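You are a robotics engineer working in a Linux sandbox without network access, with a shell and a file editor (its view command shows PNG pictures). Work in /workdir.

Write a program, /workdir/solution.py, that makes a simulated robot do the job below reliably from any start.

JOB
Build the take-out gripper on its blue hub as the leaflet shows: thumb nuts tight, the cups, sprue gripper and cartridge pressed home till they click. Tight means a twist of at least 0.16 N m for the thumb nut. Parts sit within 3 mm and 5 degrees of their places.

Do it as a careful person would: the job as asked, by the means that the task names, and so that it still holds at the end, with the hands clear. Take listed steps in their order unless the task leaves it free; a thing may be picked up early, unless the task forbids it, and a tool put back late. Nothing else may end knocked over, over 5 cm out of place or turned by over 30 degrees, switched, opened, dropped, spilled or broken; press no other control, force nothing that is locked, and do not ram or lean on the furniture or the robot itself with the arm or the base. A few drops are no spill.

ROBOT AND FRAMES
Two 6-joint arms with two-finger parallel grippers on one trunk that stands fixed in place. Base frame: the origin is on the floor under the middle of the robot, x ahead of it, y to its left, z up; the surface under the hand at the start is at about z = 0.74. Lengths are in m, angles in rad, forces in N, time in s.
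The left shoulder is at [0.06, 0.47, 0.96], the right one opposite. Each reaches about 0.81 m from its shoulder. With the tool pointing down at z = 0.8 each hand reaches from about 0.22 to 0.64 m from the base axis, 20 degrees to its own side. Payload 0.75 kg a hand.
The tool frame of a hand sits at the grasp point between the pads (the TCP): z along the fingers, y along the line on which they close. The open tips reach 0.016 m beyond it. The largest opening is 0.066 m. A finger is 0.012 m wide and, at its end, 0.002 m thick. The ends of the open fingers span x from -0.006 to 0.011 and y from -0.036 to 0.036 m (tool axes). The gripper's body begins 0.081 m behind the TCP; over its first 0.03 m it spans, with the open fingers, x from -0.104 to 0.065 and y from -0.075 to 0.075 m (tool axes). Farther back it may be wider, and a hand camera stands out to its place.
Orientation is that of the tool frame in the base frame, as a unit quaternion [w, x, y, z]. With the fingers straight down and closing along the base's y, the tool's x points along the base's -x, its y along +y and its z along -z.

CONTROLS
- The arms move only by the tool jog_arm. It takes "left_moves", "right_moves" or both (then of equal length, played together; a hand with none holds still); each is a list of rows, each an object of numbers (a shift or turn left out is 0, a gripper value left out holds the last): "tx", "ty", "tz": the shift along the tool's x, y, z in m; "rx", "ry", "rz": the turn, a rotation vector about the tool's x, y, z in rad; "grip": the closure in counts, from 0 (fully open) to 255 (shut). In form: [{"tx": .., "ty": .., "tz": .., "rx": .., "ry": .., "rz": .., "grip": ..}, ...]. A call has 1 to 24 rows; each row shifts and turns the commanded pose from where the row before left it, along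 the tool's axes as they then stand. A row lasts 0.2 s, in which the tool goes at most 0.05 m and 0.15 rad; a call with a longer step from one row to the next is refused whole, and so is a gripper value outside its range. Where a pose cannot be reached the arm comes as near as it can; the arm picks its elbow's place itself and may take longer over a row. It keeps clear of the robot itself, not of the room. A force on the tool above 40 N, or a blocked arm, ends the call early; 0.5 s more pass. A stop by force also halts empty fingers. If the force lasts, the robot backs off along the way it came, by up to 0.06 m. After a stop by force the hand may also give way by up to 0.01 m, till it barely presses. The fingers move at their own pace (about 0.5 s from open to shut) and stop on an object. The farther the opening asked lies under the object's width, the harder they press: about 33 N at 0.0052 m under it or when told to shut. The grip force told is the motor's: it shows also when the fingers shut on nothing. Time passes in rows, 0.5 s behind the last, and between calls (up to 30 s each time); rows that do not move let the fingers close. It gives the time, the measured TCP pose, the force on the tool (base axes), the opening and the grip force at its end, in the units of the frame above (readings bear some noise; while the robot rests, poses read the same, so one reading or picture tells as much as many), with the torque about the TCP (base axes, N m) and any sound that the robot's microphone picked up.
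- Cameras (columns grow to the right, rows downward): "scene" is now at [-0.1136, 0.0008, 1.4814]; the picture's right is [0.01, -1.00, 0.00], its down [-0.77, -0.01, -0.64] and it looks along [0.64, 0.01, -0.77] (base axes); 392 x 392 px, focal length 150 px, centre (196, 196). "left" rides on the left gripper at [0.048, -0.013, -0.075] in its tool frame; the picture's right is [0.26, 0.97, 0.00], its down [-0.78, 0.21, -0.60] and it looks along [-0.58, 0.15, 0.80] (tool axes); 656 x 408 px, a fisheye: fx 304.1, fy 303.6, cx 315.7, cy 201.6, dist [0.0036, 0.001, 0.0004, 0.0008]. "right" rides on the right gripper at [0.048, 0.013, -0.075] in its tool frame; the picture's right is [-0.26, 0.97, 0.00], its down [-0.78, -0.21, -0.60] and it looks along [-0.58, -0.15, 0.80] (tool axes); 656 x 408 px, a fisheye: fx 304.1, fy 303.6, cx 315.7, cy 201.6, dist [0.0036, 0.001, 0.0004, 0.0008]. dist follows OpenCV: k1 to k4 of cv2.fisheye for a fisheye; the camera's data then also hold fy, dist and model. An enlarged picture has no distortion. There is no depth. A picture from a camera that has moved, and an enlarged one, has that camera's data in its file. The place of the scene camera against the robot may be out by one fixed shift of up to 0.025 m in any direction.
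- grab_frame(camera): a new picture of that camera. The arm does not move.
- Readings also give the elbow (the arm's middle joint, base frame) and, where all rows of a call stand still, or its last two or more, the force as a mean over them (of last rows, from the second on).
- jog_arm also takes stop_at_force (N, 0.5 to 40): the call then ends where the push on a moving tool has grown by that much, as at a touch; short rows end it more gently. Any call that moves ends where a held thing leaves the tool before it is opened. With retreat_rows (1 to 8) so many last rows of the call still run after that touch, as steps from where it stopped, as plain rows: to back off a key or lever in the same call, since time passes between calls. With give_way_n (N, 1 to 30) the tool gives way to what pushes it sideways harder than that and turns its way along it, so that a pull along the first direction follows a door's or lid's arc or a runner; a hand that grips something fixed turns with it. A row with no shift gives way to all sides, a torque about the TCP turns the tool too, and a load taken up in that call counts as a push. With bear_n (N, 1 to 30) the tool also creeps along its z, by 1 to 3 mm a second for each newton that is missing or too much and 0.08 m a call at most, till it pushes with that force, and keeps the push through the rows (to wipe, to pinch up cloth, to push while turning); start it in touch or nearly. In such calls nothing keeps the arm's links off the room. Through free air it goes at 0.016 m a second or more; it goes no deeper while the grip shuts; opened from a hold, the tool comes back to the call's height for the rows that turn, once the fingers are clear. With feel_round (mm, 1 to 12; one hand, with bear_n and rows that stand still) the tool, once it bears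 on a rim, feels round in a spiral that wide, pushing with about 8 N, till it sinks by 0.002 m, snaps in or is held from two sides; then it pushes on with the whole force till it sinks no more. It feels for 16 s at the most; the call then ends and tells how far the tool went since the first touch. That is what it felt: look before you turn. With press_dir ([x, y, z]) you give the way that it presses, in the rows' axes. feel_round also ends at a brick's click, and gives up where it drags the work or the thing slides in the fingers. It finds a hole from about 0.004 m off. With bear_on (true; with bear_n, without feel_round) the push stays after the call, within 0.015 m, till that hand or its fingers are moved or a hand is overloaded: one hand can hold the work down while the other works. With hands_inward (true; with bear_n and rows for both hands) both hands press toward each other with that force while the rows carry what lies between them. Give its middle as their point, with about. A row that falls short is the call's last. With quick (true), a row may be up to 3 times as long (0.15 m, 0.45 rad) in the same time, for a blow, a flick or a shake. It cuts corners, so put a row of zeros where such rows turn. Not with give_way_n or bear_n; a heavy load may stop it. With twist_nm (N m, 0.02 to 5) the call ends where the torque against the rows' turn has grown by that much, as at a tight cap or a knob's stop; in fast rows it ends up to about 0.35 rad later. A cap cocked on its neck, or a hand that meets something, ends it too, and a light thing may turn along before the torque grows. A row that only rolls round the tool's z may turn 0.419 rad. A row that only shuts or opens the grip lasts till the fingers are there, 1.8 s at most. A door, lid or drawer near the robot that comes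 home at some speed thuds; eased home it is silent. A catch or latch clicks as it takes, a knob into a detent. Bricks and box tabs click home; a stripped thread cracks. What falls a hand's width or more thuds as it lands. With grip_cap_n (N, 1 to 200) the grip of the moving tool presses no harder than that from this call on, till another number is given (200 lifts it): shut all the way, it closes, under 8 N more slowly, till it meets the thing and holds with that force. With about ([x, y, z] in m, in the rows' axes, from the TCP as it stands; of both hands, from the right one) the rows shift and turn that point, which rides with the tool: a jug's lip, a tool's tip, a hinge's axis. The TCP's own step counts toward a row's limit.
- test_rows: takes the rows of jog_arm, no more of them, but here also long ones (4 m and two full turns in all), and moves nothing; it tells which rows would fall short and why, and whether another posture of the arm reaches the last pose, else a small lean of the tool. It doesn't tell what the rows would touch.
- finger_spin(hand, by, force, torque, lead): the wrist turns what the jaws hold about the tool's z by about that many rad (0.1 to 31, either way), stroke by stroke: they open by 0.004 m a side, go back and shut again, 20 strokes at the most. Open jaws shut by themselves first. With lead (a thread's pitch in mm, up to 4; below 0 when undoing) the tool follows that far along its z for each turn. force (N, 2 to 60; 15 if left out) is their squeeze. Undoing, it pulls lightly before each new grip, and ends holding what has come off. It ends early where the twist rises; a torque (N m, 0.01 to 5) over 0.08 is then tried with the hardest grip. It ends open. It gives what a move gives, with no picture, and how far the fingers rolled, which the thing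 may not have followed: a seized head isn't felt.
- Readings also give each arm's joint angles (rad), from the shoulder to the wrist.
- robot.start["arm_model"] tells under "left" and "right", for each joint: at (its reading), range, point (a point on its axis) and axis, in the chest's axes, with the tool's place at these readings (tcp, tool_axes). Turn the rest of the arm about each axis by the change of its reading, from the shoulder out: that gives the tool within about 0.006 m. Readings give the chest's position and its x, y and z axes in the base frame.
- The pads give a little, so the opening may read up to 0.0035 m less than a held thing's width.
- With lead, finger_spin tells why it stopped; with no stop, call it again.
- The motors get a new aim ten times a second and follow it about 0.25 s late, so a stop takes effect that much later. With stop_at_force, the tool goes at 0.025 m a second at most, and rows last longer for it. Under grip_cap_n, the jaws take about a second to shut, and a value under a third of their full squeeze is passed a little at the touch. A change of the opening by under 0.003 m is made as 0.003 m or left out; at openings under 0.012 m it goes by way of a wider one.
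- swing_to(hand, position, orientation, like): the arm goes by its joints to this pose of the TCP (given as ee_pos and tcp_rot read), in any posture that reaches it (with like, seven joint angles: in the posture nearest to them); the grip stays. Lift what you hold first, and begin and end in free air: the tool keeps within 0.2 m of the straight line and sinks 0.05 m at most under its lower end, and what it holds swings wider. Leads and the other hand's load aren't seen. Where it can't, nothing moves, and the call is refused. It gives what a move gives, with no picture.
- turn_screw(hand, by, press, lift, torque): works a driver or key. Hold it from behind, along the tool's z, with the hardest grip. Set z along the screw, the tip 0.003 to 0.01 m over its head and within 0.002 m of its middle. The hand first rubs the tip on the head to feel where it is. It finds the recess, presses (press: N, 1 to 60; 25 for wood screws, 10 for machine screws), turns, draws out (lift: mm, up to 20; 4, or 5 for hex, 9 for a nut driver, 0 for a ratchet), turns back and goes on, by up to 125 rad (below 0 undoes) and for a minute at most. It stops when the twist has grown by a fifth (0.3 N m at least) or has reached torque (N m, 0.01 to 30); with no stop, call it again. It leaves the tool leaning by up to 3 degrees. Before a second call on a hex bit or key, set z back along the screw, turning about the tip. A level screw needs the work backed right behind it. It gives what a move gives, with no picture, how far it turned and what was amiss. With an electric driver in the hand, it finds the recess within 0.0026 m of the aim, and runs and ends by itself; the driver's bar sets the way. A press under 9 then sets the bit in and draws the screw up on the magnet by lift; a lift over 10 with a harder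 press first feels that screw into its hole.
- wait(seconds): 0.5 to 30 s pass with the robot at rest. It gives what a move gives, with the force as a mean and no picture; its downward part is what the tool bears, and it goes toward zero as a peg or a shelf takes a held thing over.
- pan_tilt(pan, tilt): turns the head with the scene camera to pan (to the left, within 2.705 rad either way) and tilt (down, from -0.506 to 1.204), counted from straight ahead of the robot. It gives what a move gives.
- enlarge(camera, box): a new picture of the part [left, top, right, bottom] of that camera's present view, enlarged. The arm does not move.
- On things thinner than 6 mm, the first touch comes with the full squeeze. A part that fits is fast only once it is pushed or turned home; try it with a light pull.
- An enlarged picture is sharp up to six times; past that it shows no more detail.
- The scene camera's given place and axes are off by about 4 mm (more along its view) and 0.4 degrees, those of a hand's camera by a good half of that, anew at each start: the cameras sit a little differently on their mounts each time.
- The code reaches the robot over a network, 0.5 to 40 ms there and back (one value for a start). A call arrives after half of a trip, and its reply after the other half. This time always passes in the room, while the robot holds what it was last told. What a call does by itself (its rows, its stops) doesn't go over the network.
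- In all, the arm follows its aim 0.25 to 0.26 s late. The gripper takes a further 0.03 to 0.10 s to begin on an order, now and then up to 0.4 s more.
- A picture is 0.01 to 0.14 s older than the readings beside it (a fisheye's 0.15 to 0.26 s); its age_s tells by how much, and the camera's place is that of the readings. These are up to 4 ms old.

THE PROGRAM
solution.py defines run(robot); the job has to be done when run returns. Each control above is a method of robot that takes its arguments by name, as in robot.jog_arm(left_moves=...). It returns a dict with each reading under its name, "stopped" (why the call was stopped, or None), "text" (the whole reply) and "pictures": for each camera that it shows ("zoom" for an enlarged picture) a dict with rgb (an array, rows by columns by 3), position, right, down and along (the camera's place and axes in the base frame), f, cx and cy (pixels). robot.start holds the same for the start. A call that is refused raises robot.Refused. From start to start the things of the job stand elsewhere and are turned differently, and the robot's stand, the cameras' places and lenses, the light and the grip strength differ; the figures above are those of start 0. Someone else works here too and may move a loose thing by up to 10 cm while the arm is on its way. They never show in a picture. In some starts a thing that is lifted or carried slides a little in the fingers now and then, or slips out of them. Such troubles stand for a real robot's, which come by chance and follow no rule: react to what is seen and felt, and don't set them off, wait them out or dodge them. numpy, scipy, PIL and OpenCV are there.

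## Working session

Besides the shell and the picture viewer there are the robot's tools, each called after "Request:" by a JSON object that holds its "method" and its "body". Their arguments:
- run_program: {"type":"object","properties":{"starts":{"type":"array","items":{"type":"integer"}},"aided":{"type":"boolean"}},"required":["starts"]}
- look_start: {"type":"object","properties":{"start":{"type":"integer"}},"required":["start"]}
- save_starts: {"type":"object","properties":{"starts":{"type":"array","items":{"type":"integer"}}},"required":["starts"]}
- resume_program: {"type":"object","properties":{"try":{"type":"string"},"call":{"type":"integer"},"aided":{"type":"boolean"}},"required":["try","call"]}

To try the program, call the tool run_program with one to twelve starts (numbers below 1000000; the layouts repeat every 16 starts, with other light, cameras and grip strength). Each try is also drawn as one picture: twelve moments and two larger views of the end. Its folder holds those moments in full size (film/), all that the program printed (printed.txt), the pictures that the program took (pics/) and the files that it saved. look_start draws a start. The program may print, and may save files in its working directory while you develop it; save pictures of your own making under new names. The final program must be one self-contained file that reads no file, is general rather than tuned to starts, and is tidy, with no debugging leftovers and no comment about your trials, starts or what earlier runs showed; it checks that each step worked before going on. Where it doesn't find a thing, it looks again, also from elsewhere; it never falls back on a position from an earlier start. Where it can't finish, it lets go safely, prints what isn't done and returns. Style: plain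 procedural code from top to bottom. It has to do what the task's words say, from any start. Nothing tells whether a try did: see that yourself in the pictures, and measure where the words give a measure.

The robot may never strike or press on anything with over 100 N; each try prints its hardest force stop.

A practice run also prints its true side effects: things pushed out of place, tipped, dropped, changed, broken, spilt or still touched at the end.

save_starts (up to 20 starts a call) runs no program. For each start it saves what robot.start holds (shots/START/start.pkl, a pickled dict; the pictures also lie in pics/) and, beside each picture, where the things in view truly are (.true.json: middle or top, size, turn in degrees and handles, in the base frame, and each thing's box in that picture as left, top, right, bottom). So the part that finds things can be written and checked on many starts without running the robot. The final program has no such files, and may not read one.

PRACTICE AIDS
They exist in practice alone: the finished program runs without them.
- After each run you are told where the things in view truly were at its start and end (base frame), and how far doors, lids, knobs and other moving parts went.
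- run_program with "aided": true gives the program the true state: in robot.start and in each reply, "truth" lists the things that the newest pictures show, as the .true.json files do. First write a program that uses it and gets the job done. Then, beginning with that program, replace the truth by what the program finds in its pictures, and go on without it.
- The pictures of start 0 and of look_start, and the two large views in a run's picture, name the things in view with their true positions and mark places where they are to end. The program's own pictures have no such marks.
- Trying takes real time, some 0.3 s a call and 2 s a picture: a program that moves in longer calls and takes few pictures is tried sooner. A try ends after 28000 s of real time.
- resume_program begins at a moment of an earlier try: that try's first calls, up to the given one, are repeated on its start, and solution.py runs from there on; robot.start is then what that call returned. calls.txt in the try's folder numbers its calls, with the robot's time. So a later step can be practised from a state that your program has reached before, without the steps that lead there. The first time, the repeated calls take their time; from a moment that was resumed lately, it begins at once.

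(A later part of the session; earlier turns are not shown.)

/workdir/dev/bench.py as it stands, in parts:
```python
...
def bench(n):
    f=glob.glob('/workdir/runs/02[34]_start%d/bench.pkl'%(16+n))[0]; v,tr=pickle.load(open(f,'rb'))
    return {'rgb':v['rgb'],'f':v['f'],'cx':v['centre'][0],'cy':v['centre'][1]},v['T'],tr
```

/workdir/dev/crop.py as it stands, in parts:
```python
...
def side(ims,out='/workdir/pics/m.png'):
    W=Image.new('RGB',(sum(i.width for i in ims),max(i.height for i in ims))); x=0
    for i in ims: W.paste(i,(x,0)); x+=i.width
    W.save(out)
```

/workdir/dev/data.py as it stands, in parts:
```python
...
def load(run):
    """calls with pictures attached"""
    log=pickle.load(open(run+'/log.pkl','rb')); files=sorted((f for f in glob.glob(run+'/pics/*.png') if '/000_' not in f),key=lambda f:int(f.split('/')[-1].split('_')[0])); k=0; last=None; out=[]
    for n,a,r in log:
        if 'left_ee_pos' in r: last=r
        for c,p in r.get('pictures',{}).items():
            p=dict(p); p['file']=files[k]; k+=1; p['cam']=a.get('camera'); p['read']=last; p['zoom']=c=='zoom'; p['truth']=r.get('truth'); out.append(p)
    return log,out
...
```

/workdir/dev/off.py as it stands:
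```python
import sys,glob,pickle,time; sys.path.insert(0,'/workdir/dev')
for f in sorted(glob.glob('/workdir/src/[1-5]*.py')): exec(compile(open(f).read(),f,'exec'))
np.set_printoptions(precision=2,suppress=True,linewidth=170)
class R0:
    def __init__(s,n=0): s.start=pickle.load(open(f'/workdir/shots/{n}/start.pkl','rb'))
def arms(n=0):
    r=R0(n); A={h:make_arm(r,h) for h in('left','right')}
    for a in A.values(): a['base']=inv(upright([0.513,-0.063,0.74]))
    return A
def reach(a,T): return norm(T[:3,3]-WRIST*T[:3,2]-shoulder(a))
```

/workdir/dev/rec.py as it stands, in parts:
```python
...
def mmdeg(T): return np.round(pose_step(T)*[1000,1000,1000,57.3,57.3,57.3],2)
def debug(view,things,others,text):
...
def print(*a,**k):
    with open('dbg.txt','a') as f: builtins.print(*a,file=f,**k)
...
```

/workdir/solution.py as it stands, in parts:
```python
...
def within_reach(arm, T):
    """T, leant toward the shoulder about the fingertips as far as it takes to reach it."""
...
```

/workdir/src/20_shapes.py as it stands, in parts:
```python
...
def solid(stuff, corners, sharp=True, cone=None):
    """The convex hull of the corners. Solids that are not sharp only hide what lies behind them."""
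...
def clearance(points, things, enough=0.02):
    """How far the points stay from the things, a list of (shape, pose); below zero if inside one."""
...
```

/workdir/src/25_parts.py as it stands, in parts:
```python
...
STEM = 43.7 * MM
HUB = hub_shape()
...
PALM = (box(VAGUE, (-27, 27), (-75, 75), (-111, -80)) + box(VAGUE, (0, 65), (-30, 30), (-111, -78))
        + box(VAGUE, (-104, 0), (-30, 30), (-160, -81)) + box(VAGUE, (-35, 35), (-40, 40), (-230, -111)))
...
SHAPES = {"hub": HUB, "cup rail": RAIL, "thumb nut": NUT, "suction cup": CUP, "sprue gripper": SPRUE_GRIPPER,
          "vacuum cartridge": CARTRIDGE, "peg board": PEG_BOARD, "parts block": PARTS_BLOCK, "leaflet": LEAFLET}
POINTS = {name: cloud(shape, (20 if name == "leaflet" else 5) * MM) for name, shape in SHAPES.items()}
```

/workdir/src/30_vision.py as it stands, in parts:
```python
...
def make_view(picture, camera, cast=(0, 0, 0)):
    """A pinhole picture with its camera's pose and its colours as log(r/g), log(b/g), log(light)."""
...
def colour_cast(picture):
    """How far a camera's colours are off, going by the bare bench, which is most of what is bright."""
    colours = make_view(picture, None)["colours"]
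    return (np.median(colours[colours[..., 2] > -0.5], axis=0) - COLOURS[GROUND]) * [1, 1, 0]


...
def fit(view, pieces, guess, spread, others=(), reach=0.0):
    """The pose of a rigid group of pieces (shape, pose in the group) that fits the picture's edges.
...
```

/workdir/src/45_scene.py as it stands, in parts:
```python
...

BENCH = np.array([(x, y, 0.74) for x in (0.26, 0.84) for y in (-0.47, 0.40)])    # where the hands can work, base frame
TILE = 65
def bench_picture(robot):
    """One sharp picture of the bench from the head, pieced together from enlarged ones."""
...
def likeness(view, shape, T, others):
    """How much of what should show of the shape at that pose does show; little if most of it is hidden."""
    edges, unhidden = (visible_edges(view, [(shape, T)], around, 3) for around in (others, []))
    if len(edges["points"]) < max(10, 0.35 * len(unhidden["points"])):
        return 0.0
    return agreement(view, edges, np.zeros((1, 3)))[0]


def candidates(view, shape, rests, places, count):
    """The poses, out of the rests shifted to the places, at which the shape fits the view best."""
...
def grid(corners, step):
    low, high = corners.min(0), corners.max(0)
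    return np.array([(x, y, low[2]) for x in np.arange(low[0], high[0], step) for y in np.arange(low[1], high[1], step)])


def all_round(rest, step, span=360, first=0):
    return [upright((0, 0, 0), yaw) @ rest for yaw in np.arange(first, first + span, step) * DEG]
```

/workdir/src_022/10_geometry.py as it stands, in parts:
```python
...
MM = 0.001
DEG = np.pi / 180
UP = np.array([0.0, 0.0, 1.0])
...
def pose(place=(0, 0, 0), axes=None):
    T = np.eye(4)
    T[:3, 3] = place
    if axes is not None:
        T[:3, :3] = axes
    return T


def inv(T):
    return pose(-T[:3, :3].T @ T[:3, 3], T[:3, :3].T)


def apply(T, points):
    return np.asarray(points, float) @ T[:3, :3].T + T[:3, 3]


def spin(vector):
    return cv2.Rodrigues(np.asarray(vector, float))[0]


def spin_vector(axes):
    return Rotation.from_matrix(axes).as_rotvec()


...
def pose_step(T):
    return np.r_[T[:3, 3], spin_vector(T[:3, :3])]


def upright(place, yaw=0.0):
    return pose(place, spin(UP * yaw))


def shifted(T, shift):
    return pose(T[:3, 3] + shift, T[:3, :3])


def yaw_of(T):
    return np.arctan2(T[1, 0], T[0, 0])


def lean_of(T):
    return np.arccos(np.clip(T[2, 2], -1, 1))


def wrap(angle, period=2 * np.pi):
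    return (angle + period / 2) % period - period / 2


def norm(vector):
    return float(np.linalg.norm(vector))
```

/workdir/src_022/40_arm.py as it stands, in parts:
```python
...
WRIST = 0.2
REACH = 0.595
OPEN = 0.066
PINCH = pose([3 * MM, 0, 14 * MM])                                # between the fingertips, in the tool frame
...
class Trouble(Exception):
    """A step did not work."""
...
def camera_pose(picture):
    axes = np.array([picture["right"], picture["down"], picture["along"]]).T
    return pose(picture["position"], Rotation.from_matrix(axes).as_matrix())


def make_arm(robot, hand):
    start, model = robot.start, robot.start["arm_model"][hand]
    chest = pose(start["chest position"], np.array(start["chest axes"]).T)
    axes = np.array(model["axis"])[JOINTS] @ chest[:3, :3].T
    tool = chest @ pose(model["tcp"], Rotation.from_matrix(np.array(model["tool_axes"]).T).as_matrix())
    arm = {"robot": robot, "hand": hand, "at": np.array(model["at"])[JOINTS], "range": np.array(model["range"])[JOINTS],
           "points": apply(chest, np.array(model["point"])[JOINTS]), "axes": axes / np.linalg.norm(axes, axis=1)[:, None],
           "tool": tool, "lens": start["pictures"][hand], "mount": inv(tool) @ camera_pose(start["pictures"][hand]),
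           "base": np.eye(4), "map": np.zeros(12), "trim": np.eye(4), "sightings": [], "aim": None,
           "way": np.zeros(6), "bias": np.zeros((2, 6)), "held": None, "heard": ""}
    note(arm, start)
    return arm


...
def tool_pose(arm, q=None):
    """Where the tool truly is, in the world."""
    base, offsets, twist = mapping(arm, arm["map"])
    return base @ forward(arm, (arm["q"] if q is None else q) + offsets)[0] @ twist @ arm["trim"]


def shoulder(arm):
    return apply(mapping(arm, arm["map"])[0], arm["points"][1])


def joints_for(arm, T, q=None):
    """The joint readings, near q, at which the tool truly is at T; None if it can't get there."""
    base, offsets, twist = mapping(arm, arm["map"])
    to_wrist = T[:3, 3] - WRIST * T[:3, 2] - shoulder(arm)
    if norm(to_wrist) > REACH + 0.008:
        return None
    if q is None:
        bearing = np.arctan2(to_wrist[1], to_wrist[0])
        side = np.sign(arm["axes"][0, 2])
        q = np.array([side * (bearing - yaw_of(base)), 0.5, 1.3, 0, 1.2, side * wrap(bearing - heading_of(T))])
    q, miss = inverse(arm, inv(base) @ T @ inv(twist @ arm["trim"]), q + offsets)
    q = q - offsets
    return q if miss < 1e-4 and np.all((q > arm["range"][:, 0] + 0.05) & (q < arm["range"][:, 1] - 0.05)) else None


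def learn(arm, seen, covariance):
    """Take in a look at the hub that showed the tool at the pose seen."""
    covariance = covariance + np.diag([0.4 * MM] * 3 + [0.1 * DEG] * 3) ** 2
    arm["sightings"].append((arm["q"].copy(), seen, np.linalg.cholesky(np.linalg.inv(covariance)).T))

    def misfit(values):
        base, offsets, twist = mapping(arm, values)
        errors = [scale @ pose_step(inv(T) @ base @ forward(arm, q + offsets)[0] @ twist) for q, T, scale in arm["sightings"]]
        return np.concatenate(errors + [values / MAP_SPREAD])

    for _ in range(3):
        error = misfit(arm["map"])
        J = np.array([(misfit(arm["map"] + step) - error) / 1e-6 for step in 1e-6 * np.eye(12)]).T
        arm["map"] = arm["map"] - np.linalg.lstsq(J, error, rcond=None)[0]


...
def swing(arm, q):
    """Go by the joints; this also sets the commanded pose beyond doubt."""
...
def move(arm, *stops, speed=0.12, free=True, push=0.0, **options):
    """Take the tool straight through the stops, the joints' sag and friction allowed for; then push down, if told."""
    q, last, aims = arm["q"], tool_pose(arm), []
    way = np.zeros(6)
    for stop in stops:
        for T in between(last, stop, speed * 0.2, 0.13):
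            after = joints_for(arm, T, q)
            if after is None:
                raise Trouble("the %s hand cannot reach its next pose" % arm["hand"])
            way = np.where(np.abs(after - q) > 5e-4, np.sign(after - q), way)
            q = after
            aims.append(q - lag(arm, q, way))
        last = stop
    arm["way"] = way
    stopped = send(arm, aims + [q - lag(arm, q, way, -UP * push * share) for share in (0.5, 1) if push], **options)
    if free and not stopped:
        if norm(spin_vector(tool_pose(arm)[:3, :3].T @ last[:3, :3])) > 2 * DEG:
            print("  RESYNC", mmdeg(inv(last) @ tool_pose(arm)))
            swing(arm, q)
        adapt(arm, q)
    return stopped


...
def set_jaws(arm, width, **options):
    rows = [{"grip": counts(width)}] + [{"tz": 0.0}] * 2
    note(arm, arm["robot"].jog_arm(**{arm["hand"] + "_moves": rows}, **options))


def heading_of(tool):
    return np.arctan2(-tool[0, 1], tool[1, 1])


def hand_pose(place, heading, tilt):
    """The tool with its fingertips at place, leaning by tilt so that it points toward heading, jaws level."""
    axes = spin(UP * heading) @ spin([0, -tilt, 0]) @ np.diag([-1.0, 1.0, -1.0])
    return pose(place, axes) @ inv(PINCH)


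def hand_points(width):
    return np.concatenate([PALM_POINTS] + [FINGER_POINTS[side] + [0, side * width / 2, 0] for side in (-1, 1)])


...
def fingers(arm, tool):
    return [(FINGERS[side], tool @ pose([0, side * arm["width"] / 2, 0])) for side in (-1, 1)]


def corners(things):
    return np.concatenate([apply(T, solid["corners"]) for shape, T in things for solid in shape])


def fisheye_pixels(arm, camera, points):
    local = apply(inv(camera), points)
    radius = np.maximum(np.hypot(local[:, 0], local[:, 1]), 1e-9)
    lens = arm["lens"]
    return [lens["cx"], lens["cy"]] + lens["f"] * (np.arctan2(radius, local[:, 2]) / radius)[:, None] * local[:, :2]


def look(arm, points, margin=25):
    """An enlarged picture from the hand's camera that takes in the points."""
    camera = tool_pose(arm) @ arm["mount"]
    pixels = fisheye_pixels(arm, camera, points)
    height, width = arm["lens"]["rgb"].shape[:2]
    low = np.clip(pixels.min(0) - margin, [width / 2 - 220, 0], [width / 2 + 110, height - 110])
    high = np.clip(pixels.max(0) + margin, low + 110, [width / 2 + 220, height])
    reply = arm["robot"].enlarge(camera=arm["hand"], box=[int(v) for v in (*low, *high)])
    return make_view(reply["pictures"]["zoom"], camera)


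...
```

```bash
cd /workdir; cp -r src src_024; python3 - <<'EOF'
def sub(f,a,b):
    s=open(f).read(); assert s.count(a)==1,(f,a,s.count(a)); open(f,'w').write(s.replace(a,b))
f='src/40_arm.py'
sub(f,'''REACH = 0.595
''','''REACH = 0.595                                                     # from shoulder to wrist, with something to spare
STRETCH = 0.602
TABLE = 0.74
''')
sub(f,'''"base": np.eye(4), "map": np.zeros(12), "trim": np.eye(4), "sightings": [], "aim": None,
           "way": np.zeros(6), "bias": np.zeros((2, 6)), "held": None, "heard": ""}''',
'''"base": pose(UP * -TABLE), "map": np.zeros(12), "cast": np.zeros(3), "sightings": [], "aim": None,
           "way": np.zeros(6), "bias": np.zeros((2, 6)), "held": None, "heard": ""}''')
sub(f,' @ twist @ arm["trim"]\n',' @ twist\n')
sub(f,'inv(twist @ arm["trim"])','inv(twist)')
sub(f,'if norm(to_wrist) > REACH + 0.008:','if norm(to_wrist) > STRETCH + 0.001:')
sub(f,'''def learn(arm, seen, covariance):''','''def within_reach(arm, T, reach=REACH, most=40 * DEG):
    """T, leant toward the shoulder about the fingertips as far as it takes to reach it."""
    tips, home = (T @ PINCH)[:3, 3], shoulder(arm)
    axis = np.cross(UP, home - tips)
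    lean = pose(tips, spin(axis / norm(axis) * most / 40)) @ pose(-tips)
    for _ in range(40):
        if norm(T[:3, 3] - WRIST * T[:3, 2] - home) < reach:
            break
        T = lean @ T
    return T


def learn(arm, seen, covariance):''')
sub(f,'after = joints_for(arm, T, q)','after = joints_for(arm, within_reach(arm, T, STRETCH, 5 * DEG), q)')
sub(f,'''        if norm(spin_vector(tool_pose(arm)[:3, :3].T @ last[:3, :3])) > 2 * DEG:
            print("  RESYNC", mmdeg(inv(last) @ tool_pose(arm)))
''','''        if norm(spin_vector(tool_pose(arm)[:3, :3].T @ tool_pose(arm, q)[:3, :3])) > 2 * DEG:
            log("  RESYNC", mmdeg(inv(last) @ tool_pose(arm)))  # DBG
''')
s=open(f).read(); i=s.index('def look(arm, points')
s=s[:i]+'''def close_up(arm, points, margin):
    """An enlarged picture from the hand's camera that takes in the points."""
    pixels = fisheye_pixels(arm, tool_pose(arm) @ arm["mount"], points)
    height, width = arm["lens"]["rgb"].shape[:2]
    low = np.clip(pixels.min(0) - margin, [width / 2 - 220, 0], [width / 2 + 110, height - 110])
    high = np.clip(pixels.max(0) + margin, low + 110, [width / 2 + 220, height])
    return arm["robot"].enlarge(camera=arm["hand"], box=[int(v) for v in (*low, *high)])["pictures"]["zoom"]


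def look(arm, points, margin=25):
    return make_view(close_up(arm, points, margin), tool_pose(arm) @ arm["mount"], arm["cast"])


def calibrate_camera(arm):
    """Find how the camera truly sits on the hand, from where it sees the open fingers over the bench."""
    tool = tool_pose(arm)
    picture = close_up(arm, apply(tool, [(x, y, z) for x, z in ((0.008, 0.016), (-0.012, -0.012)) for y in (-0.036, 0.036)]), 25)
    arm["cast"] = colour_cast(picture)
    view = make_view(picture, tool @ arm["mount"], arm["cast"])
    spread = [2.5 * MM] * 3 + [0.15 * DEG] * 3
    seen, share, _ = fit(view, fingers(arm, np.eye(4)), tool, spread, reach=7 * MM)
    seen, share, _ = fit(view, fingers(arm, np.eye(4)), seen, spread)
    debug(view, fingers(arm, seen), [], "fingers %.2f %s cast %s" % (share, mmdeg(inv(tool) @ seen), arm["cast"]))  # DBG
    if share > 0.7:
        arm["mount"] = inv(seen) @ view["T"]
    return share > 0.7


def sight_hub(arm, others):
    """Learn from a look at the hub where the hand truly is."""
    tool = tool_pose(arm)
    view = look(arm, corners([(HUB, np.eye(4))]))
    reach = 0.035 if len(arm["sightings"]) < 2 else 0.008
    hub, share, covariance = fit(view, [(HUB, np.eye(4))], np.eye(4), [0.01] * 3 + [0.04] * 3, fingers(arm, tool) + others, reach)
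    seen = inv(hub) @ tool
    debug(view, [(HUB, hub)], fingers(arm, tool) + others, "hub %.2f %s" % (share, mmdeg(inv(tool) @ seen)))  # DBG
    R, (x, y, z) = seen[:3, :3].T, seen[:3, 3]
    carry = np.block([[R, R @ np.array([[0, z, -y], [-z, 0, x], [y, -x, 0]])], [np.zeros((3, 3)), R]])
    if share > 0.6:
        learn(arm, seen, carry @ covariance @ carry.T)
'''
open(f,'w').write(s)
sub('src/45_scene.py','BENCH = np.array([(x, y, 0.74)','BENCH = np.array([(x, y, TABLE)')
EOF
cat > src/50_handling.py <<'EOF'


# ---------------------------------------------------------------- things, and ways between them

OVER_ALL = 0.09          # fingertips this high pass over any loose thing


def make_thing(name, T):
    return {"name": name, "shape": SHAPES[name], "pose": T, "fitted": name == "hub"}


def standing(things, *but):
    return [(thing["shape"], thing["pose"]) for thing in things if not any(thing is other for other in but)]


def loose(things, name):
    return [thing for thing in things if thing["name"] == name and not thing["fitted"]]


def tips_of(tool):
    return (tool @ PINCH)[:3, 3]


def held_pose(arm):
    return tool_pose(arm) @ arm["held"]["grip"]


def raised(arm, tool, height):
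    """The tool's pose, lifted if need be till the fingertips are that high."""
    return within_reach(arm, shifted(tool, UP * max(0, height - tips_of(tool)[2])))


def room(points, T, obstacles, enough):
    points = apply(T, points)
    return min(points[:, 2].min(), clearance(points, obstacles, enough))


def go(arm, *stops, **options):
    """A move that nothing should stop."""
    stopped = move(arm, *stops, **options)
    if stopped:
        raise Trouble("the %s hand was stopped: %s" % (arm["hand"], stopped))


def travel(arm, goal, things, margin=12 * MM):
    """Go up, across and down to the goal, clear of the things; a load goes no higher than that takes."""
    start, end, held = tool_pose(arm), joints_for(arm, goal), arm["held"]
    if end is None:
        raise Trouble("the %s hand cannot reach where it has to go" % arm["hand"])
    points, obstacles = hand_points(arm["width"]), standing(things, held)
    if held is not None:
        points = np.r_[points, apply(held["grip"], POINTS[held["name"]])]
    first, last = tips_of(start), tips_of(goal)
    count = int(max(norm(last - first) / 0.015, np.abs(end - arm["q"]).max() / 0.1)) + 2
    line = [pose(place, tool_pose(arm, q)[:3, :3]) @ inv(PINCH)
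            for place, q in zip(np.linspace(first, last, count), np.linspace(arm["q"], end, count))]
    heights = []
    for T in line:
        lift = max(0.0, OVER_ALL - tips_of(T)[2]) if held is None else 0.0
        while lift < 0.25 and room(points, within_reach(arm, shifted(T, UP * lift)), obstacles, margin) < margin:
            lift += 0.006
        heights.append(T[2, 3] + lift)
    heights = np.array([max(heights[max(k - 1, 0):k + 2]) for k in range(count)])
    heights = np.minimum(np.maximum.accumulate(heights), np.maximum.accumulate(heights[::-1])[::-1])
    up = [shifted(start, UP * lift) for lift in np.arange(0.015, heights[0] - start[2, 3], 0.015)]
    down = [shifted(goal, UP * lift) for lift in np.arange(0.015, heights[-1] - goal[2, 3], 0.015)][::-1]
    across = [shifted(T, UP * (height - T[2, 3])) for T, height in zip(line, heights)]
    go(arm, *[within_reach(arm, T) for T in up + across + down], goal, speed=0.15, rests=2)


def beside(arm, x, y, z):
    """The hand pointing down at a place given in the base frame, y counted toward the arm's own side."""
    return arm["base"] @ hand_pose([x, y if arm["hand"] == "left" else -y, z], 0, 0)


def park(arm, things):
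    home = beside(arm, *PARKING)
    if norm(tips_of(tool_pose(arm)) - tips_of(home)) > 0.04:
        travel(arm, home, things)


def refit(view, shape, T, others, reach, rise):
    """A standing thing's pose, shifted and turned (and raised by about rise) to fit the view; the share of edges found."""
    foot = pose(T[:3, 3])
    pieces = [(shape, inv(foot) @ T)]
    spread = [4 * MM, 4 * MM, rise, 0.3 * DEG, 0.3 * DEG, 4 * DEG]
    foot, share, _ = fit(view, pieces, foot, spread, others, reach)
    foot, share, _ = fit(view, pieces, foot, spread, others)
    return upright(foot[:3, 3], yaw_of(foot)) @ pieces[0][1], share


def locate(arm, thing, things, reach=8 * MM):
    """Correct a standing thing's pose from a picture of the hand's camera; False if it isn't there."""
    view = look(arm, corners(standing([thing])))
    others = standing(things, thing) + fingers(arm, tool_pose(arm))
    T, share = refit(view, thing["shape"], thing["pose"], others, reach, 1 * MM)
    debug(view, [(thing["shape"], T)], others, "locate %s %.2f %s" % (thing["name"], share, mmdeg(inv(thing["pose"]) @ T)))  # DBG
    if share > 0.5:
        thing["pose"] = T
    return share > 0.5


def measure_grip(arm, things):
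    """Correct the held thing's pose in the hand; False if the camera doesn't make it out."""
    held, tool = arm["held"], tool_pose(arm)
    others = standing(things, held) + fingers(arm, tool)
    view = look(arm, corners([(held["shape"], held_pose(arm))]), 15)
    pinch, pieces = tool @ PINCH, [(held["shape"], inv(PINCH) @ held["grip"])]
    spread = np.array([2 * MM, 0.7 * MM, 2 * MM, 1.5 * DEG, 4 * DEG, 1.5 * DEG])
    T, share, _ = fit(view, pieces, pinch, spread, others, 5 * MM)
    T, share, _ = fit(view, pieces, T, spread, others)
    log("     free", "%.2f" % share, mmdeg(inv(pinch) @ T))  # DBG
    size = np.linalg.norm(apply(pieces[0][1], POINTS[held["name"]]), axis=1).max()
    if norm(pose_step(inv(pinch) @ T)[3:]) * size < 1.0 * MM:          # too slight a turn to be sure of
        T, share, _ = fit(view, pieces, pose(T[:3, 3], pinch[:3, :3]), spread * [1, 1, 1, 0.001, 0.001, 0.001], others)
    debug(view, [(held["shape"], T @ pieces[0][1])], others, "grip %s %.2f %s" % (held["name"], share, mmdeg(inv(pinch) @ T)))  # DBG
    if share > 0.5:
        held["grip"] = inv(tool) @ T @ pieces[0][1]
    return share > 0.5
EOF
cat > src/52_survey.py <<'EOF'


# ---------------------------------------------------------------- finding the things

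# For each thing: how many there are, and the ways in which it may stand.
KINDS = {"leaflet": (1, all_round(np.eye(4), 2, 40, -20)),
         "peg board": (1, all_round(np.eye(4), 4, 90)),
         "parts block": (1, all_round(np.eye(4), 4, 180, -90)),
         "cup rail": (2, all_round(np.eye(4), 4, 180, -90)),
         "thumb nut": (2, [np.eye(4)]),
         "suction cup": (4, [pose(UP * 0.010)]),
         "sprue gripper": (1, all_round(pose(UP * 0.018), 10, 180, -90)),
         "vacuum cartridge": (1, [pose(UP * 0.018)])}
PARKING = (0.28, 0.40, 1.0)
LOOKOUTS = [("left", (0.30, 0.10, 1.0)), ("right", (0.30, 0.15, 1.0)), ("left", (0.45, 0.20, 0.98)), ("right", (0.45, 0.25, 0.98))]
# Where each hand looks at the hub from: the fingertips' place, heading and tilt.
HUB_LOOKS = {"left": [((-0.07, 0.08, 0.15), -45, 10), ((-0.14, 0.04, 0.15), -25, 25),
                      ((0.0, 0.10, 0.16), -85, 35), ((-0.14, 0.10, 0.13), -35, 30)],
             "right": [((-0.05, -0.05, 0.16), 45, 10), ((-0.12, -0.01, 0.14), 0, 10), ((-0.042, 0, 0.13), 90, 5),
                       ((0.042, 0, 0.13), 90, 30), ((0.042, 0, 0.125), 40, 24), ((0.06, 0.03, 0.135), 30, 35),
                       ((0.0, 0, 0.13), 0, 20), ((-0.04, -0.04, 0.14), 45, 5)]}


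def bench_view(head, arms, things, lookout):
    """A view of the bench, from the head or from a hand at a lookout, and what of the hands is in its way."""
    for arm in arms.values():
        park(arm, things)
    if lookout is None:
        picture = bench_picture(head["robot"])
        hands = [piece for arm in arms.values() for piece in fingers(arm, tool_pose(arm)) + [(PALM, tool_pose(arm))]]
        return make_view(picture, head["base"] @ camera_pose(picture), colour_cast(picture)), hands
    arm = arms[lookout[0]]
    travel(arm, within_reach(arm, beside(arm, *lookout[1])), things)
    return look(arm, tips_of(tool_pose(arm))[None], 500), fingers(arm, tool_pose(arm))


def bench_places(head):
    return grid(apply(head["base"], BENCH) * [1, 1, 0], 3 * MM)


def find_hub(head, arms):
    """Make the hub's frame the world's."""
    for lookout in [None, None] + LOOKOUTS:
        view, hands = bench_view(head, arms, [], lookout)
        for guess in candidates(view, HUB, all_round(np.eye(4), 3, 90, -45), bench_places(head), 2):
            spread = [0.01, 0.01, 0.012, 0.4 * DEG, 0.4 * DEG, 3 * DEG]
            hub, share, _ = fit(view, [(HUB, np.eye(4))], guess, spread, hands, 6 * MM)
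            debug(view, [(HUB, hub)], hands, "find hub %.2f %s" % (share, mmdeg(hub)))  # DBG
            if share > 0.7:
                head["base"] = inv(hub) @ head["base"]
                for arm in arms.values():
                    arm["base"] = inv(upright(hub[:3, 3] * [1, 1, 0], yaw_of(hub))) @ arm["base"]
                return make_thing("hub", np.eye(4))
    raise Trouble("the hub was not found")


def spot(view, places, things, hands):
    """Add to the things those that are missing from them and show in the view at one of the places."""
    for name, (count, rests) in KINDS.items():
        shape, missing = SHAPES[name], count - sum(thing["name"] == name for thing in things)
        others, rated = standing(things) + hands, []
        for T in candidates(view, shape, rests, places, 6 + 3 * missing) if missing else []:
            if likeness(view, shape, T, others) > 0.35:
                T = refit(view, shape, T, others, 4 * MM, 0.01 * MM)[0]
                rated.append((likeness(view, shape, T, others), T))
        for score, T in sorted(rated, key=lambda pair: -pair[0]):
            apart = clearance(apply(T, [solid["middle"] for solid in shape if solid["sharp"]]), standing(things)) > 0
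            if score > 0.62 and apart and missing:
                log("  found", name, "%.2f" % score, mmdeg(T))  # DBG
                things.append(make_thing(name, T))
                missing -= 1


def survey(head, arms, things, wanted):
    """Bring the things up to date, and look from elsewhere too till a loose part of the wanted name is among them."""
    for lookout in [None] + LOOKOUTS:
        view, hands = bench_view(head, arms, things, lookout)
        for thing in [thing for thing in things if lookout is None and not thing["fitted"]]:
            others = standing(things, thing) + hands
            thing["pose"] = refit(view, thing["shape"], thing["pose"], others, 4 * MM, 0.01 * MM)[0]
            if likeness(view, thing["shape"], thing["pose"], others) < 0.8:
                log("  lost", thing["name"], "%.2f" % likeness(view, thing["shape"], thing["pose"], others), mmdeg(thing["pose"]))  # DBG
                things[:] = [other for other in things if other is not thing]
        spot(view, bench_places(head), things, hands)
        debug(view, standing(things), hands, "survey %d" % len(things))  # DBG
        if loose(things, wanted):
            return
    raise Trouble("no loose %s was found" % wanted)


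def get_ready(head, arms, things):
    """Find the hub and the parts, and let each hand learn where it truly is."""
    for arm in arms.values():
        swing(arm, joints_for(arm, beside(arm, *PARKING), arm["q"]))
    head["robot"].pan_tilt(pan=0.0, tilt=0.85)
    things.append(find_hub(head, arms))
    survey(head, arms, things, "cup rail")
    for hand, arm in arms.items():
        set_jaws(arm, OPEN)
        for x, y in ((0.28, 0.30), (0.32, 0.22), (0.26, 0.14), (0.36, 0.30)):
            travel(arm, beside(arm, x, y, TABLE + 0.2), things)
            if calibrate_camera(arm):
                break
        else:
            raise Trouble("the %s camera does not make out its fingers" % hand)
        for place, heading, tilt in HUB_LOOKS[hand]:
            go(arm, within_reach(arm, hand_pose(place, heading * DEG, tilt * DEG)), speed=0.2, rests=3)
            sight_hub(arm, standing(things, things[0]))
        log(hand, "map", arm["map"] * 1000)  # DBG
        if len(arm["sightings"]) < len(HUB_LOOKS[hand]) / 2:
            raise Trouble("the %s camera does not make out the hub" % hand)
        park(arm, things)
EOF
cat > src/55_plan.py <<'EOF'


# ---------------------------------------------------------------- choosing how to hold a part

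ANY = np.arange(-180, 180, 10) * DEG
HALF = np.array([0, np.pi])
# A hold: the part's point that comes between the fingertips, its width there, and the hand's possible headings to it.
HOLDS = {"cup rail": [((0, 0, 0.0125), 0.020, HALF + np.pi / 2)],
         "thumb nut": [((0, 0, 0.0095), 0.0236, ANY)],
         "suction cup": [((0, 0, 0.017), 0.030, ANY)],
         "sprue gripper": [((0, 0, 0.046), 0.020, HALF)],
         "vacuum cartridge": [((0, 0, 0.032), 0.016, ANY)]}
STEM_HOLDS = [((0, side * STEM, 0.050), 0.015, ANY) for side in (-1, 1)]
# How far above its seat a part is when it begins to enter it.
ENTRY = {"cup rail": 0.0317, "thumb nut": 0.0117, "suction cup": 0.0068, "sprue gripper": 0.012, "vacuum cartridge": 0.012}
TILTS = np.arange(0, 56, 3) * DEG
TAKE_GAP = 0.012
LEAVE_GAP = 0.006
HOVER = 0.025
ROOMY = 8 * MM


def merit(arm, T, width, obstacles, rise):
    """How good a pose is to work in: its clearance, less something for a twisted wrist. -1 if it is out of reach."""
    to_wrist = T[:3, 3] + UP * rise - WRIST * T[:3, 2] - shoulder(arm)
    aside = abs(wrap(heading_of(T) - np.arctan2(to_wrist[1], to_wrist[0])))
    q = joints_for(arm, T) if norm(to_wrist) < REACH and aside < 95 * DEG else None
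    if q is None or q[4] < 0.4:
        return -1.0
    points = apply(T, hand_points(width))
    clear = min(points[:, 2].min() + 4 * MM, clearance(points, obstacles, ROOMY))
    return clear - (abs(q[3]) + 0.5 * aside + 10 * max(0, 0.6 - q[4])) * MM


def plan_carry(arm, thing, starts, goals, holds, things, rise):
    """The best way to take the thing at one of the starts and to have it at one of the goals, or rise above it."""
    obstacles, known, best = standing(things, thing), {}, {"merit": -1.0, "clear": -1.0}
    ways = [(point, width, heading) for point, width, headings in holds for heading in headings]

    def best_of(poses, hold, width, rise):
        rated = []
        for T in poses:
            key = (*np.round((T @ hold)[:3].ravel(), 4), width)
            if key not in known:
                known[key] = merit(arm, T @ hold, width, obstacles, rise)
            rated.append(known[key])
        return max(rated), poses[int(np.argmax(rated))]

    for tilt in TILTS:
        for point, width, heading in ways if ROOMY - 4 * MM * tilt > best["merit"] else []:
            hold = hand_pose(point, heading, tilt)
            leaving, goal = best_of(goals, hold, width + LEAVE_GAP, rise)
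            if leaving > -1 and 0.7 * leaving + 0.3 * ROOMY - 4 * MM * tilt > best["merit"]:
                taking, start = best_of(starts, hold, width + TAKE_GAP, HOVER)
                value = 0.7 * min(taking, leaving) + 0.3 * max(taking, leaving) - 4 * MM * tilt
                if taking > -1 and value > best["merit"]:
                    best = {"merit": value, "clear": min(taking, leaving), "arm": arm, "thing": thing,
                            "start": start, "goal": goal, "hold": hold, "width": width}
    return best


def turned(name, T):
    """The poses that are as good as T for a part of that name."""
    return [T @ upright((0, 0, 0), turn) for turn in (ANY if HOLDS[name][0][2] is ANY else HALF)]


def free_spots(arms, thing, things):
    """Poses on the bare table that both hands can reach."""
    middle = (shoulder(arms["left"]) + shoulder(arms["right"])) / 2 * [1, 1, 0]
    yaws = [0] if HOLDS[thing["name"]][0][2] is ANY else np.arange(-20, 41, 10) * DEG
    spots = [upright(middle + [x, y, 0], yaw) for x in (0.24, 0.27, 0.30) for y in (-0.05, -0.02, 0.01, 0.04) for yaw in yaws]
    return [T for T in spots if clearance(apply(T, POINTS[thing["name"]]), standing(things, thing), 0.02) >= 0.02]


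def plan_part(arms, things, name, seat):
    """The next carry for a part of that name: to its seat, or first to where the right hand can take it well."""
    right, goals, rise, options = arms["right"], turned(name, seat), ENTRY[name] + 0.010, []
    for thing in loose(things, name):
        direct = plan_carry(right, thing, [thing["pose"]], goals, HOLDS[name], things, rise)
        options.append((direct["merit"] + 3 * MM, dict(direct, to_seat=True)))
        spots = free_spots(arms, thing, things) if name in ("cup rail", "thumb nut") else []
        second = plan_carry(right, thing, spots, goals, HOLDS[name], things, rise) if spots else direct
        for arm in arms.values() if second["merit"] > direct["merit"] + 3 * MM else []:
            holds = HOLDS[name] + (STEM_HOLDS if name == "cup rail" else [])
            first = plan_carry(arm, thing, [thing["pose"]], turned(name, second["start"]), holds, things, HOVER)
            value = 0.7 * min(first["merit"], second["merit"]) + 0.3 * max(first["merit"], second["merit"])
            options.append((value, dict(first, to_seat=False)))
    plan = max(options, key=lambda option: option[0])[1]
    log("plan", name, [(round(v * 1000, 1), p["to_seat"]) for v, p in options], sh(plan))  # DBG
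    if plan["clear"] < -4 * MM:
        raise Trouble("there is no way to take a %s" % name)
    return plan


def plan_strokes(arm, place, width, obstacles):
    """The tilt and the two headings between which the hand can turn a nut at that place the farthest."""
    best, headings = (-1.0, 0.0, 0.0, 0.0), np.arange(-50, 136, 5) * DEG
    for tilt in np.arange(0, 31, 1.5) * DEG:
        merits = np.array([merit(arm, hand_pose(place, heading, tilt), width, obstacles, 0) for heading in headings])
        for first in range(len(headings)):
            for last in range(first + 3, min(first + 19, len(headings))):
                value = (last - first) * 0.25 * MM + min(merits[first:last + 1].min(), 3 * MM) * 1.5 - 4 * MM * tilt
                best = max(best, (value, tilt, headings[last], headings[first]))
    return best[1:]
EOF
cat > dev/t26.py <<'EOF'
exec(open('/workdir/dev/off.py').read())
def log(*a): print(*a)
def sh(p): 
    if p['merit']<-0.5: return 'none'
    a,b=p['start']@p['hold'],p['goal']@p['hold']
    return '%s m%.1f c%.1f y%.0f t%.0f h%.0f>%.0f start %s goal %s'%(p['arm']['hand'],p['merit']*1000,p['clear']*1000,tips_of(p['hold'])[1]*1000,180-lean_of(a)/DEG,heading_of(a)/DEG,heading_of(b)/DEG,p['start'][:2,3],p['goal'][:3,3])
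BASEZ={'cup rail':(0,90),'thumb nut':(0,0),'suction cup':(0.010,0),'sprue gripper':(0.018,90),'vacuum cartridge':(0.018,0),'peg board':(0,0),'parts block':(0,90)}
def true_things(tr):
    things=[make_thing('hub',np.eye(4)),make_thing('leaflet',upright([0.135,0.10,0]))]
    for t in tr:
        if t['name'] in BASEZ:
            z,dy=BASEZ[t['name']]; things.append(make_thing(t['name'],upright([t['centre'][0]-0.515,t['centre'][1]+0.065,z],(t['yaw']+dy)*DEG)))
    return things
STEPS=[('cup rail',(x,0,0.066)) for x in(.042,-.042)]+[('thumb nut',(x,0,0.086)) for x in(.042,-.042)]+[('suction cup',(x,y,.1225)) for x in(.042,-.042) for y in (STEM,-STEM)]+[('sprue gripper',(0,0,.066)),('vacuum cartridge',(.0909,0,.066))]
if __name__=='__main__':
  for n in range(int(sys.argv[1]),16,2):
    A=arms(n); things=true_things(pickle.load(open(glob.glob('/workdir/runs/02[34]_start%d/bench.pkl'%(16+n))[0],'rb'))[1]); t0=time.time(); print(n)
    things[1]['pose'][0,3]=[130,165,221,130,190,200,231,190,192,161,218,171,222,184,149,191][n]*MM
    for name,seat in STEPS:
        for k in range(3):
            p=plan_part(A,things,name,pose(seat)); p['thing']['pose']=p['goal']
            if p['to_seat']: p['thing']['fitted']=True; break
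    print(time.time()-t0)
EOF
sed -i "s/upright(\[0.513,-0.063,0.74\])/upright([0.515,-0.065,0.74])/" dev/off.py; mv src/58_job.py /tmp/58_job_old.py
python3 dev/t26.py 0 > /tmp/o0 2>&1 & python3 dev/t26.py 1 > /tmp/o1 2>&1; wait; sed 's/np.float64//g' /tmp/o0 | head -52; tail -3 /tmp/o1
```

```text
0
plan cup rail [(-997.0, True), ((4.1), False), ((-699.3), False), (-997.0, True), ((3.9), False), ((-699.3), False)] left m7.9 c7.9 y44 t0 h-35>-40 start [0.03 0.21] goal [-0.16  0.1   0.  ]
plan cup rail [((5.4), True), (-997.0, True), ((3.8), False), ((-699.3), False)] right m2.4 c3.1 y0 t27 h90>90 start [-0.16  0.1 ] goal [0.04 0.   0.07]
plan cup rail [(-997.0, True), ((6.7), False), ((-698.1), False)] left m7.5 c7.9 y44 t6 h-27>-50 start [0.08 0.2 ] goal [-0.22  0.1   0.  ]
plan cup rail [((9.4), True)] right m6.4 c5.7 y0 t0 h70>90 start [-0.22  0.1 ] goal [-0.04  0.    0.07]
plan thumb nut [((4.5), True), ((5.9), False), ((4.0), False), ((2.1), True), ((5.9), False), ((1.5), False)] left m8.0 c8.0 y0 t0 h-43>-60 start [-0.09  0.21] goal [-0.16  0.1   0.  ]
plan thumb nut [((8.1), True), ((2.1), True), ((5.9), False), ((1.5), False)] right m5.1 c5.6 y0 t18 h60>60 start [-0.16  0.1 ] goal [0.04 0.   0.09]
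plan thumb nut [((2.0), True), ((7.7), False), ((2.2), False)] left m8.0 c8.0 y0 t0 h-44>-70 start [-0.03  0.15] goal [-0.22  0.01  0.  ]
plan thumb nut [((10.5), True)] right m7.5 c7.4 y0 t0 h60>50 start [-0.22  0.01] goal [-0.04  0.    0.09]
plan suction cup [((8.3), True), ((8.3), True), ((8.6), True), ((8.5), True)] right m5.6 c7.2 y0 t27 h54>40 start [ 0.06 -0.14] goal [0.04 0.04 0.12]
plan suction cup [((10.1), True), ((10.1), True), ((10.1), True)] right m7.1 c7.9 y0 t12 h24>40 start [ 0.   -0.21] goal [ 0.04 -0.04  0.12]
plan suction cup [((10.1), True), ((10.1), True)] right m7.1 c8.0 y0 t12 h24>50 start [ 0.07 -0.21] goal [-0.04  0.04  0.12]
plan suction cup [((11.0), True)] right m8.0 c8.0 y0 t0 h34>40 start [-0.   -0.15] goal [-0.04 -0.04  0.12]
plan sprue gripper [((6.8), True)] right m3.8 c3.5 y0 t12 h1>-0 start [-0.14 -0.08] goal [0.   0.   0.07]
plan vacuum cartridge [((4.9), True)] right m1.9 c2.5 y0 t27 h91>40 start [-0.14 -0.14] goal [0.09 0.   0.07]
51.3436393737793
2
plan cup rail [(-997.0, True), ((4.0), False), ((2.6), False), (-997.0, True), ((3.8), False), ((-699.3), False)] left m7.8 c7.8 y44 t0 h-62>-40 start [0.01 0.17] goal [-0.21  0.08  0.  ]
plan cup rail [((5.3), True), (-997.0, True)] right m2.3 c3.1 y0 t27 h110>90 start [-0.21  0.08] goal [0.04 0.   0.07]
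plan cup rail [(-997.0, True), ((6.6), False), ((-698.1), False)] left m7.3 c7.7 y44 t6 h-46>-40 start [0.06 0.18] goal [-0.21  0.02  0.  ]
plan cup rail [((9.3), True)] right m6.3 c5.7 y0 t0 h90>90 start [-0.21  0.02] goal [-0.04  0.    0.07]
plan thumb nut [(-997.0, True), ((5.9), False), ((-698.5), False), ((8.1), True)] right m5.1 c5.6 y0 t18 h60>60 start [-0.17  0.09] goal [0.04 0.   0.09]
plan thumb nut [(-997.0, True), ((7.7), False), ((-697.7), False)] left m8.0 c8.0 y0 t0 h-23>-70 start [0.05 0.28] goal [-0.21  0.02  0.  ]
plan thumb nut [((10.5), True)] right m7.5 c7.4 y0 t0 h60>50 start [-0.21  0.02] goal [-0.04  0.    0.09]
plan suction cup [((8.3), True), ((8.3), True), ((8.5), True), ((8.4), True)] right m5.5 c7.2 y0 t27 h51>40 start [ 0.08 -0.21] goal [0.04 0.04 0.12]
plan suction cup [((10.1), True), ((10.1), True), ((10.1), True)] right m7.1 c7.9 y0 t12 h21>40 start [ 0.01 -0.21] goal [ 0.04 -0.04  0.12]
plan suction cup [((10.1), True), ((10.1), True)] right m7.1 c8.0 y0 t12 h11>50 start [ 0.08 -0.27] goal [-0.04  0.04  0.12]
plan suction cup [((11.0), True)] right m8.0 c8.0 y0 t0 h11>40 start [ 0.02 -0.27] goal [-0.04 -0.04  0.12]
plan sprue gripper [((6.9), True)] right m3.9 c3.5 y0 t12 h13>-0 start [-0.12 -0.13] goal [0.   0.   0.07]
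plan vacuum cartridge [((4.8), True)] right m1.8 c2.5 y0 t27 h83>40 start [-0.11 -0.2 ] goal [0.09 0.   0.07]
36.5376718044281
4
plan cup rail [(-997.0, True), ((4.1), False), ((-699.3), False), (-997.0, True), ((2.9), False), ((-699.3), False)] left m7.9 c7.9 y-44 t0 h-45>-50 start [-0.01  0.24] goal [-0.16  0.1   0.  ]
plan cup rail [((5.4), True), (-997.0, True), ((3.1), False), ((-699.3), False)] right m2.4 c3.1 y0 t27 h90>90 start [-0.16  0.1 ] goal [0.04 0.   0.07]
plan cup rail [(-997.0, True), ((4.3), False), ((-698.1), False)] left m3.5 c6.2 y44 t42 h-71>-100 start [0.14 0.12] goal [-0.22  0.1   0.  ]
plan cup rail [((9.4), True)] right m6.4 c5.7 y0 t0 h70>90 start [-0.22  0.1 ] goal [-0.04  0.    0.07]
plan thumb nut [(-997.0, True), ((5.9), False), ((-698.5), False), ((4.5), True), ((5.9), False), ((4.0), False)] left m8.0 c8.0 y0 t0 h-29>-60 start [0.07 0.26] goal [-0.16  0.1   0.  ]
plan thumb nut [((8.1), True), ((4.5), True), ((5.9), False), ((4.0), False)] right m5.1 c5.6 y0 t18 h60>60 start [-0.16  0.1 ] goal [0.04 0.   0.09]
plan thumb nut [((4.5), True), ((7.7), False), ((4.7), False)] left m8.0 c8.0 y0 t0 h-38>-70 start [-0.07  0.2 ] goal [-0.22  0.01  0.  ]
plan thumb nut [((10.5), True)] right m7.5 c7.4 y0 t0 h60>50 start [-0.22  0.01] goal [-0.04  0.    0.09]
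plan suction cup [((8.3), True), ((8.3), True), ((8.4), True), ((8.4), True)] right m5.4 c7.0 y0 t27 h-13>40 start [ 0.04 -0.18] goal [0.04 0.04 0.12]
plan suction cup [((10.1), True), ((10.1), True), ((10.1), True)] right m7.1 c7.9 y0 t12 h17>40 start [ 0.07 -0.24] goal [ 0.04 -0.04  0.12]
plan suction cup [((10.1), True), ((10.1), True)] right m7.1 c8.0 y0 t12 h17>50 start [ 0.01 -0.27] goal [-0.04  0.04  0.12]
plan suction cup [((11.0), True)] right m8.0 c8.0 y0 t0 h27>40 start [-0.02 -0.21] goal [-0.04 -0.04  0.12]
plan sprue gripper [((6.8), True)] right m3.8 c3.5 y0 t12 h-16>-0 start [-0.14 -0.1 ] goal [0.   0.   0.07]
plan vacuum cartridge [((4.8), True)] right m1.8 c2.5 y0 t27 h-16>40 start [-0.16 -0.17] goal [0.09 0.   0.07]
56.556312799453735
6
plan cup rail [(-997.0, True), ((4.0), False), ((2.4), False), (-997.0, True), ((2.9), False), ((-699.3), False)] left m7.8 c7.8 y-44 t0 h-62>-50 start [-0.01  0.2 ] goal [-0.22  0.1   0.  ]
plan cup rail [((5.4), True), (-997.0, True), ((2.9), False), ((-699.3), False)] right m2.4 c3.1 y0 t27 h100>90 start [-0.22  0.1 ] goal [0.04 0.   0.07]
plan cup rail [(-997.0, True), ((4.7), False), ((-698.1), False)] left m4.0 c6.3 y44 t39 h-18>-10 start [0.15 0.15] goal [-0.22  0.1   0.  ]
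plan cup rail [((9.4), True)] right m6.4 c5.7 y0 t0 h70>90 start [-0.22  0.1 ] goal [-0.04  0.    0.07]
plan sprue gripper [(np.float64(7.0), True)] right m4.0 c3.5 y0 t12 h36>-0 start [-0.1  -0.15] goal [0.   0.   0.07]
plan vacuum cartridge [(np.float64(4.9), True)] right m1.9 c2.5 y0 t27 h76>40 start [-0.06 -0.21] goal [0.09 0.   0.07]
23.104721307754517
```

```bash
cd /workdir; cat /tmp/o0 /tmp/o1 | grep -c Trace; cat /tmp/o0 /tmp/o1 | grep plan | sed 's/\[(.*)\] //' | awk '{for(i=1;i<=NF;i++) if($i ~ /^c-?[0-9]/){c=substr($i,2)+0}; print c,$0}' | sort -n | awk '!($0 ~ /cartridge|sprue/) || ++n<4' | head -16; grep -h '^[0-9]*\.' /tmp/o0 /tmp/o1 | cut -c1-4 | tr '\n' ' '
```

```text
0
2.1 plan cup rail right m1.0 c2.1 y0 t39 h79>90 start [-0.11  0.2 ] goal [0.04 0.   0.07]
2.5 plan vacuum cartridge right m1.8 c2.5 y0 t27 h-16>40 start [-0.16 -0.17] goal [0.09 0.   0.07]
2.5 plan vacuum cartridge right m1.8 c2.5 y0 t27 h-18>40 start [-0.17 -0.18] goal [0.09 0.   0.07]
2.5 plan vacuum cartridge right m1.8 c2.5 y0 t27 h-22>40 start [-0.15 -0.19] goal [0.09 0.   0.07]
2.6 plan cup rail right m1.7 c2.6 y0 t33 h87>90 start [-0.11  0.18] goal [0.04 0.   0.07]
3.1 plan cup rail right m2.3 c3.1 y0 t27 h110>90 start [-0.21  0.08] goal [0.04 0.   0.07]
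3.1 plan cup rail right m2.3 c3.1 y0 t27 h120>90 start [-0.22  0.02] goal [0.04 0.   0.07]
3.1 plan cup rail right m2.4 c3.1 y0 t27 h100>90 start [-0.21  0.1 ] goal [0.04 0.   0.07]
3.1 plan cup rail right m2.4 c3.1 y0 t27 h100>90 start [-0.22  0.1 ] goal [0.04 0.   0.07]
3.1 plan cup rail right m2.4 c3.1 y0 t27 h100>90 start [-0.22  0.1 ] goal [0.04 0.   0.07]
3.1 plan cup rail right m2.4 c3.1 y0 t27 h100>90 start [-0.22  0.1 ] goal [0.04 0.   0.07]
3.1 plan cup rail right m2.4 c3.1 y0 t27 h100>90 start [-0.22  0.1 ] goal [0.04 0.   0.07]
3.1 plan cup rail right m2.4 c3.1 y0 t27 h100>90 start [-0.22  0.11] goal [0.04 0.   0.07]
3.1 plan cup rail right m2.4 c3.1 y0 t27 h100>90 start [-0.22  0.11] goal [0.04 0.   0.07]
3.1 plan cup rail right m2.4 c3.1 y0 t27 h110>90 start [-0.22  0.1 ] goal [0.04 0.   0.07]
3.1 plan cup rail right m2.4 c3.1 y0 t27 h90>90 start [-0.16  0.1 ] goal [0.04 0.   0.07]
51.3 36.5 56.5 43.4 39.7 39.7 28.1 27.8 44.2 33.4 47.5 48.5 37.7 34.6 23.5 23.1 
```

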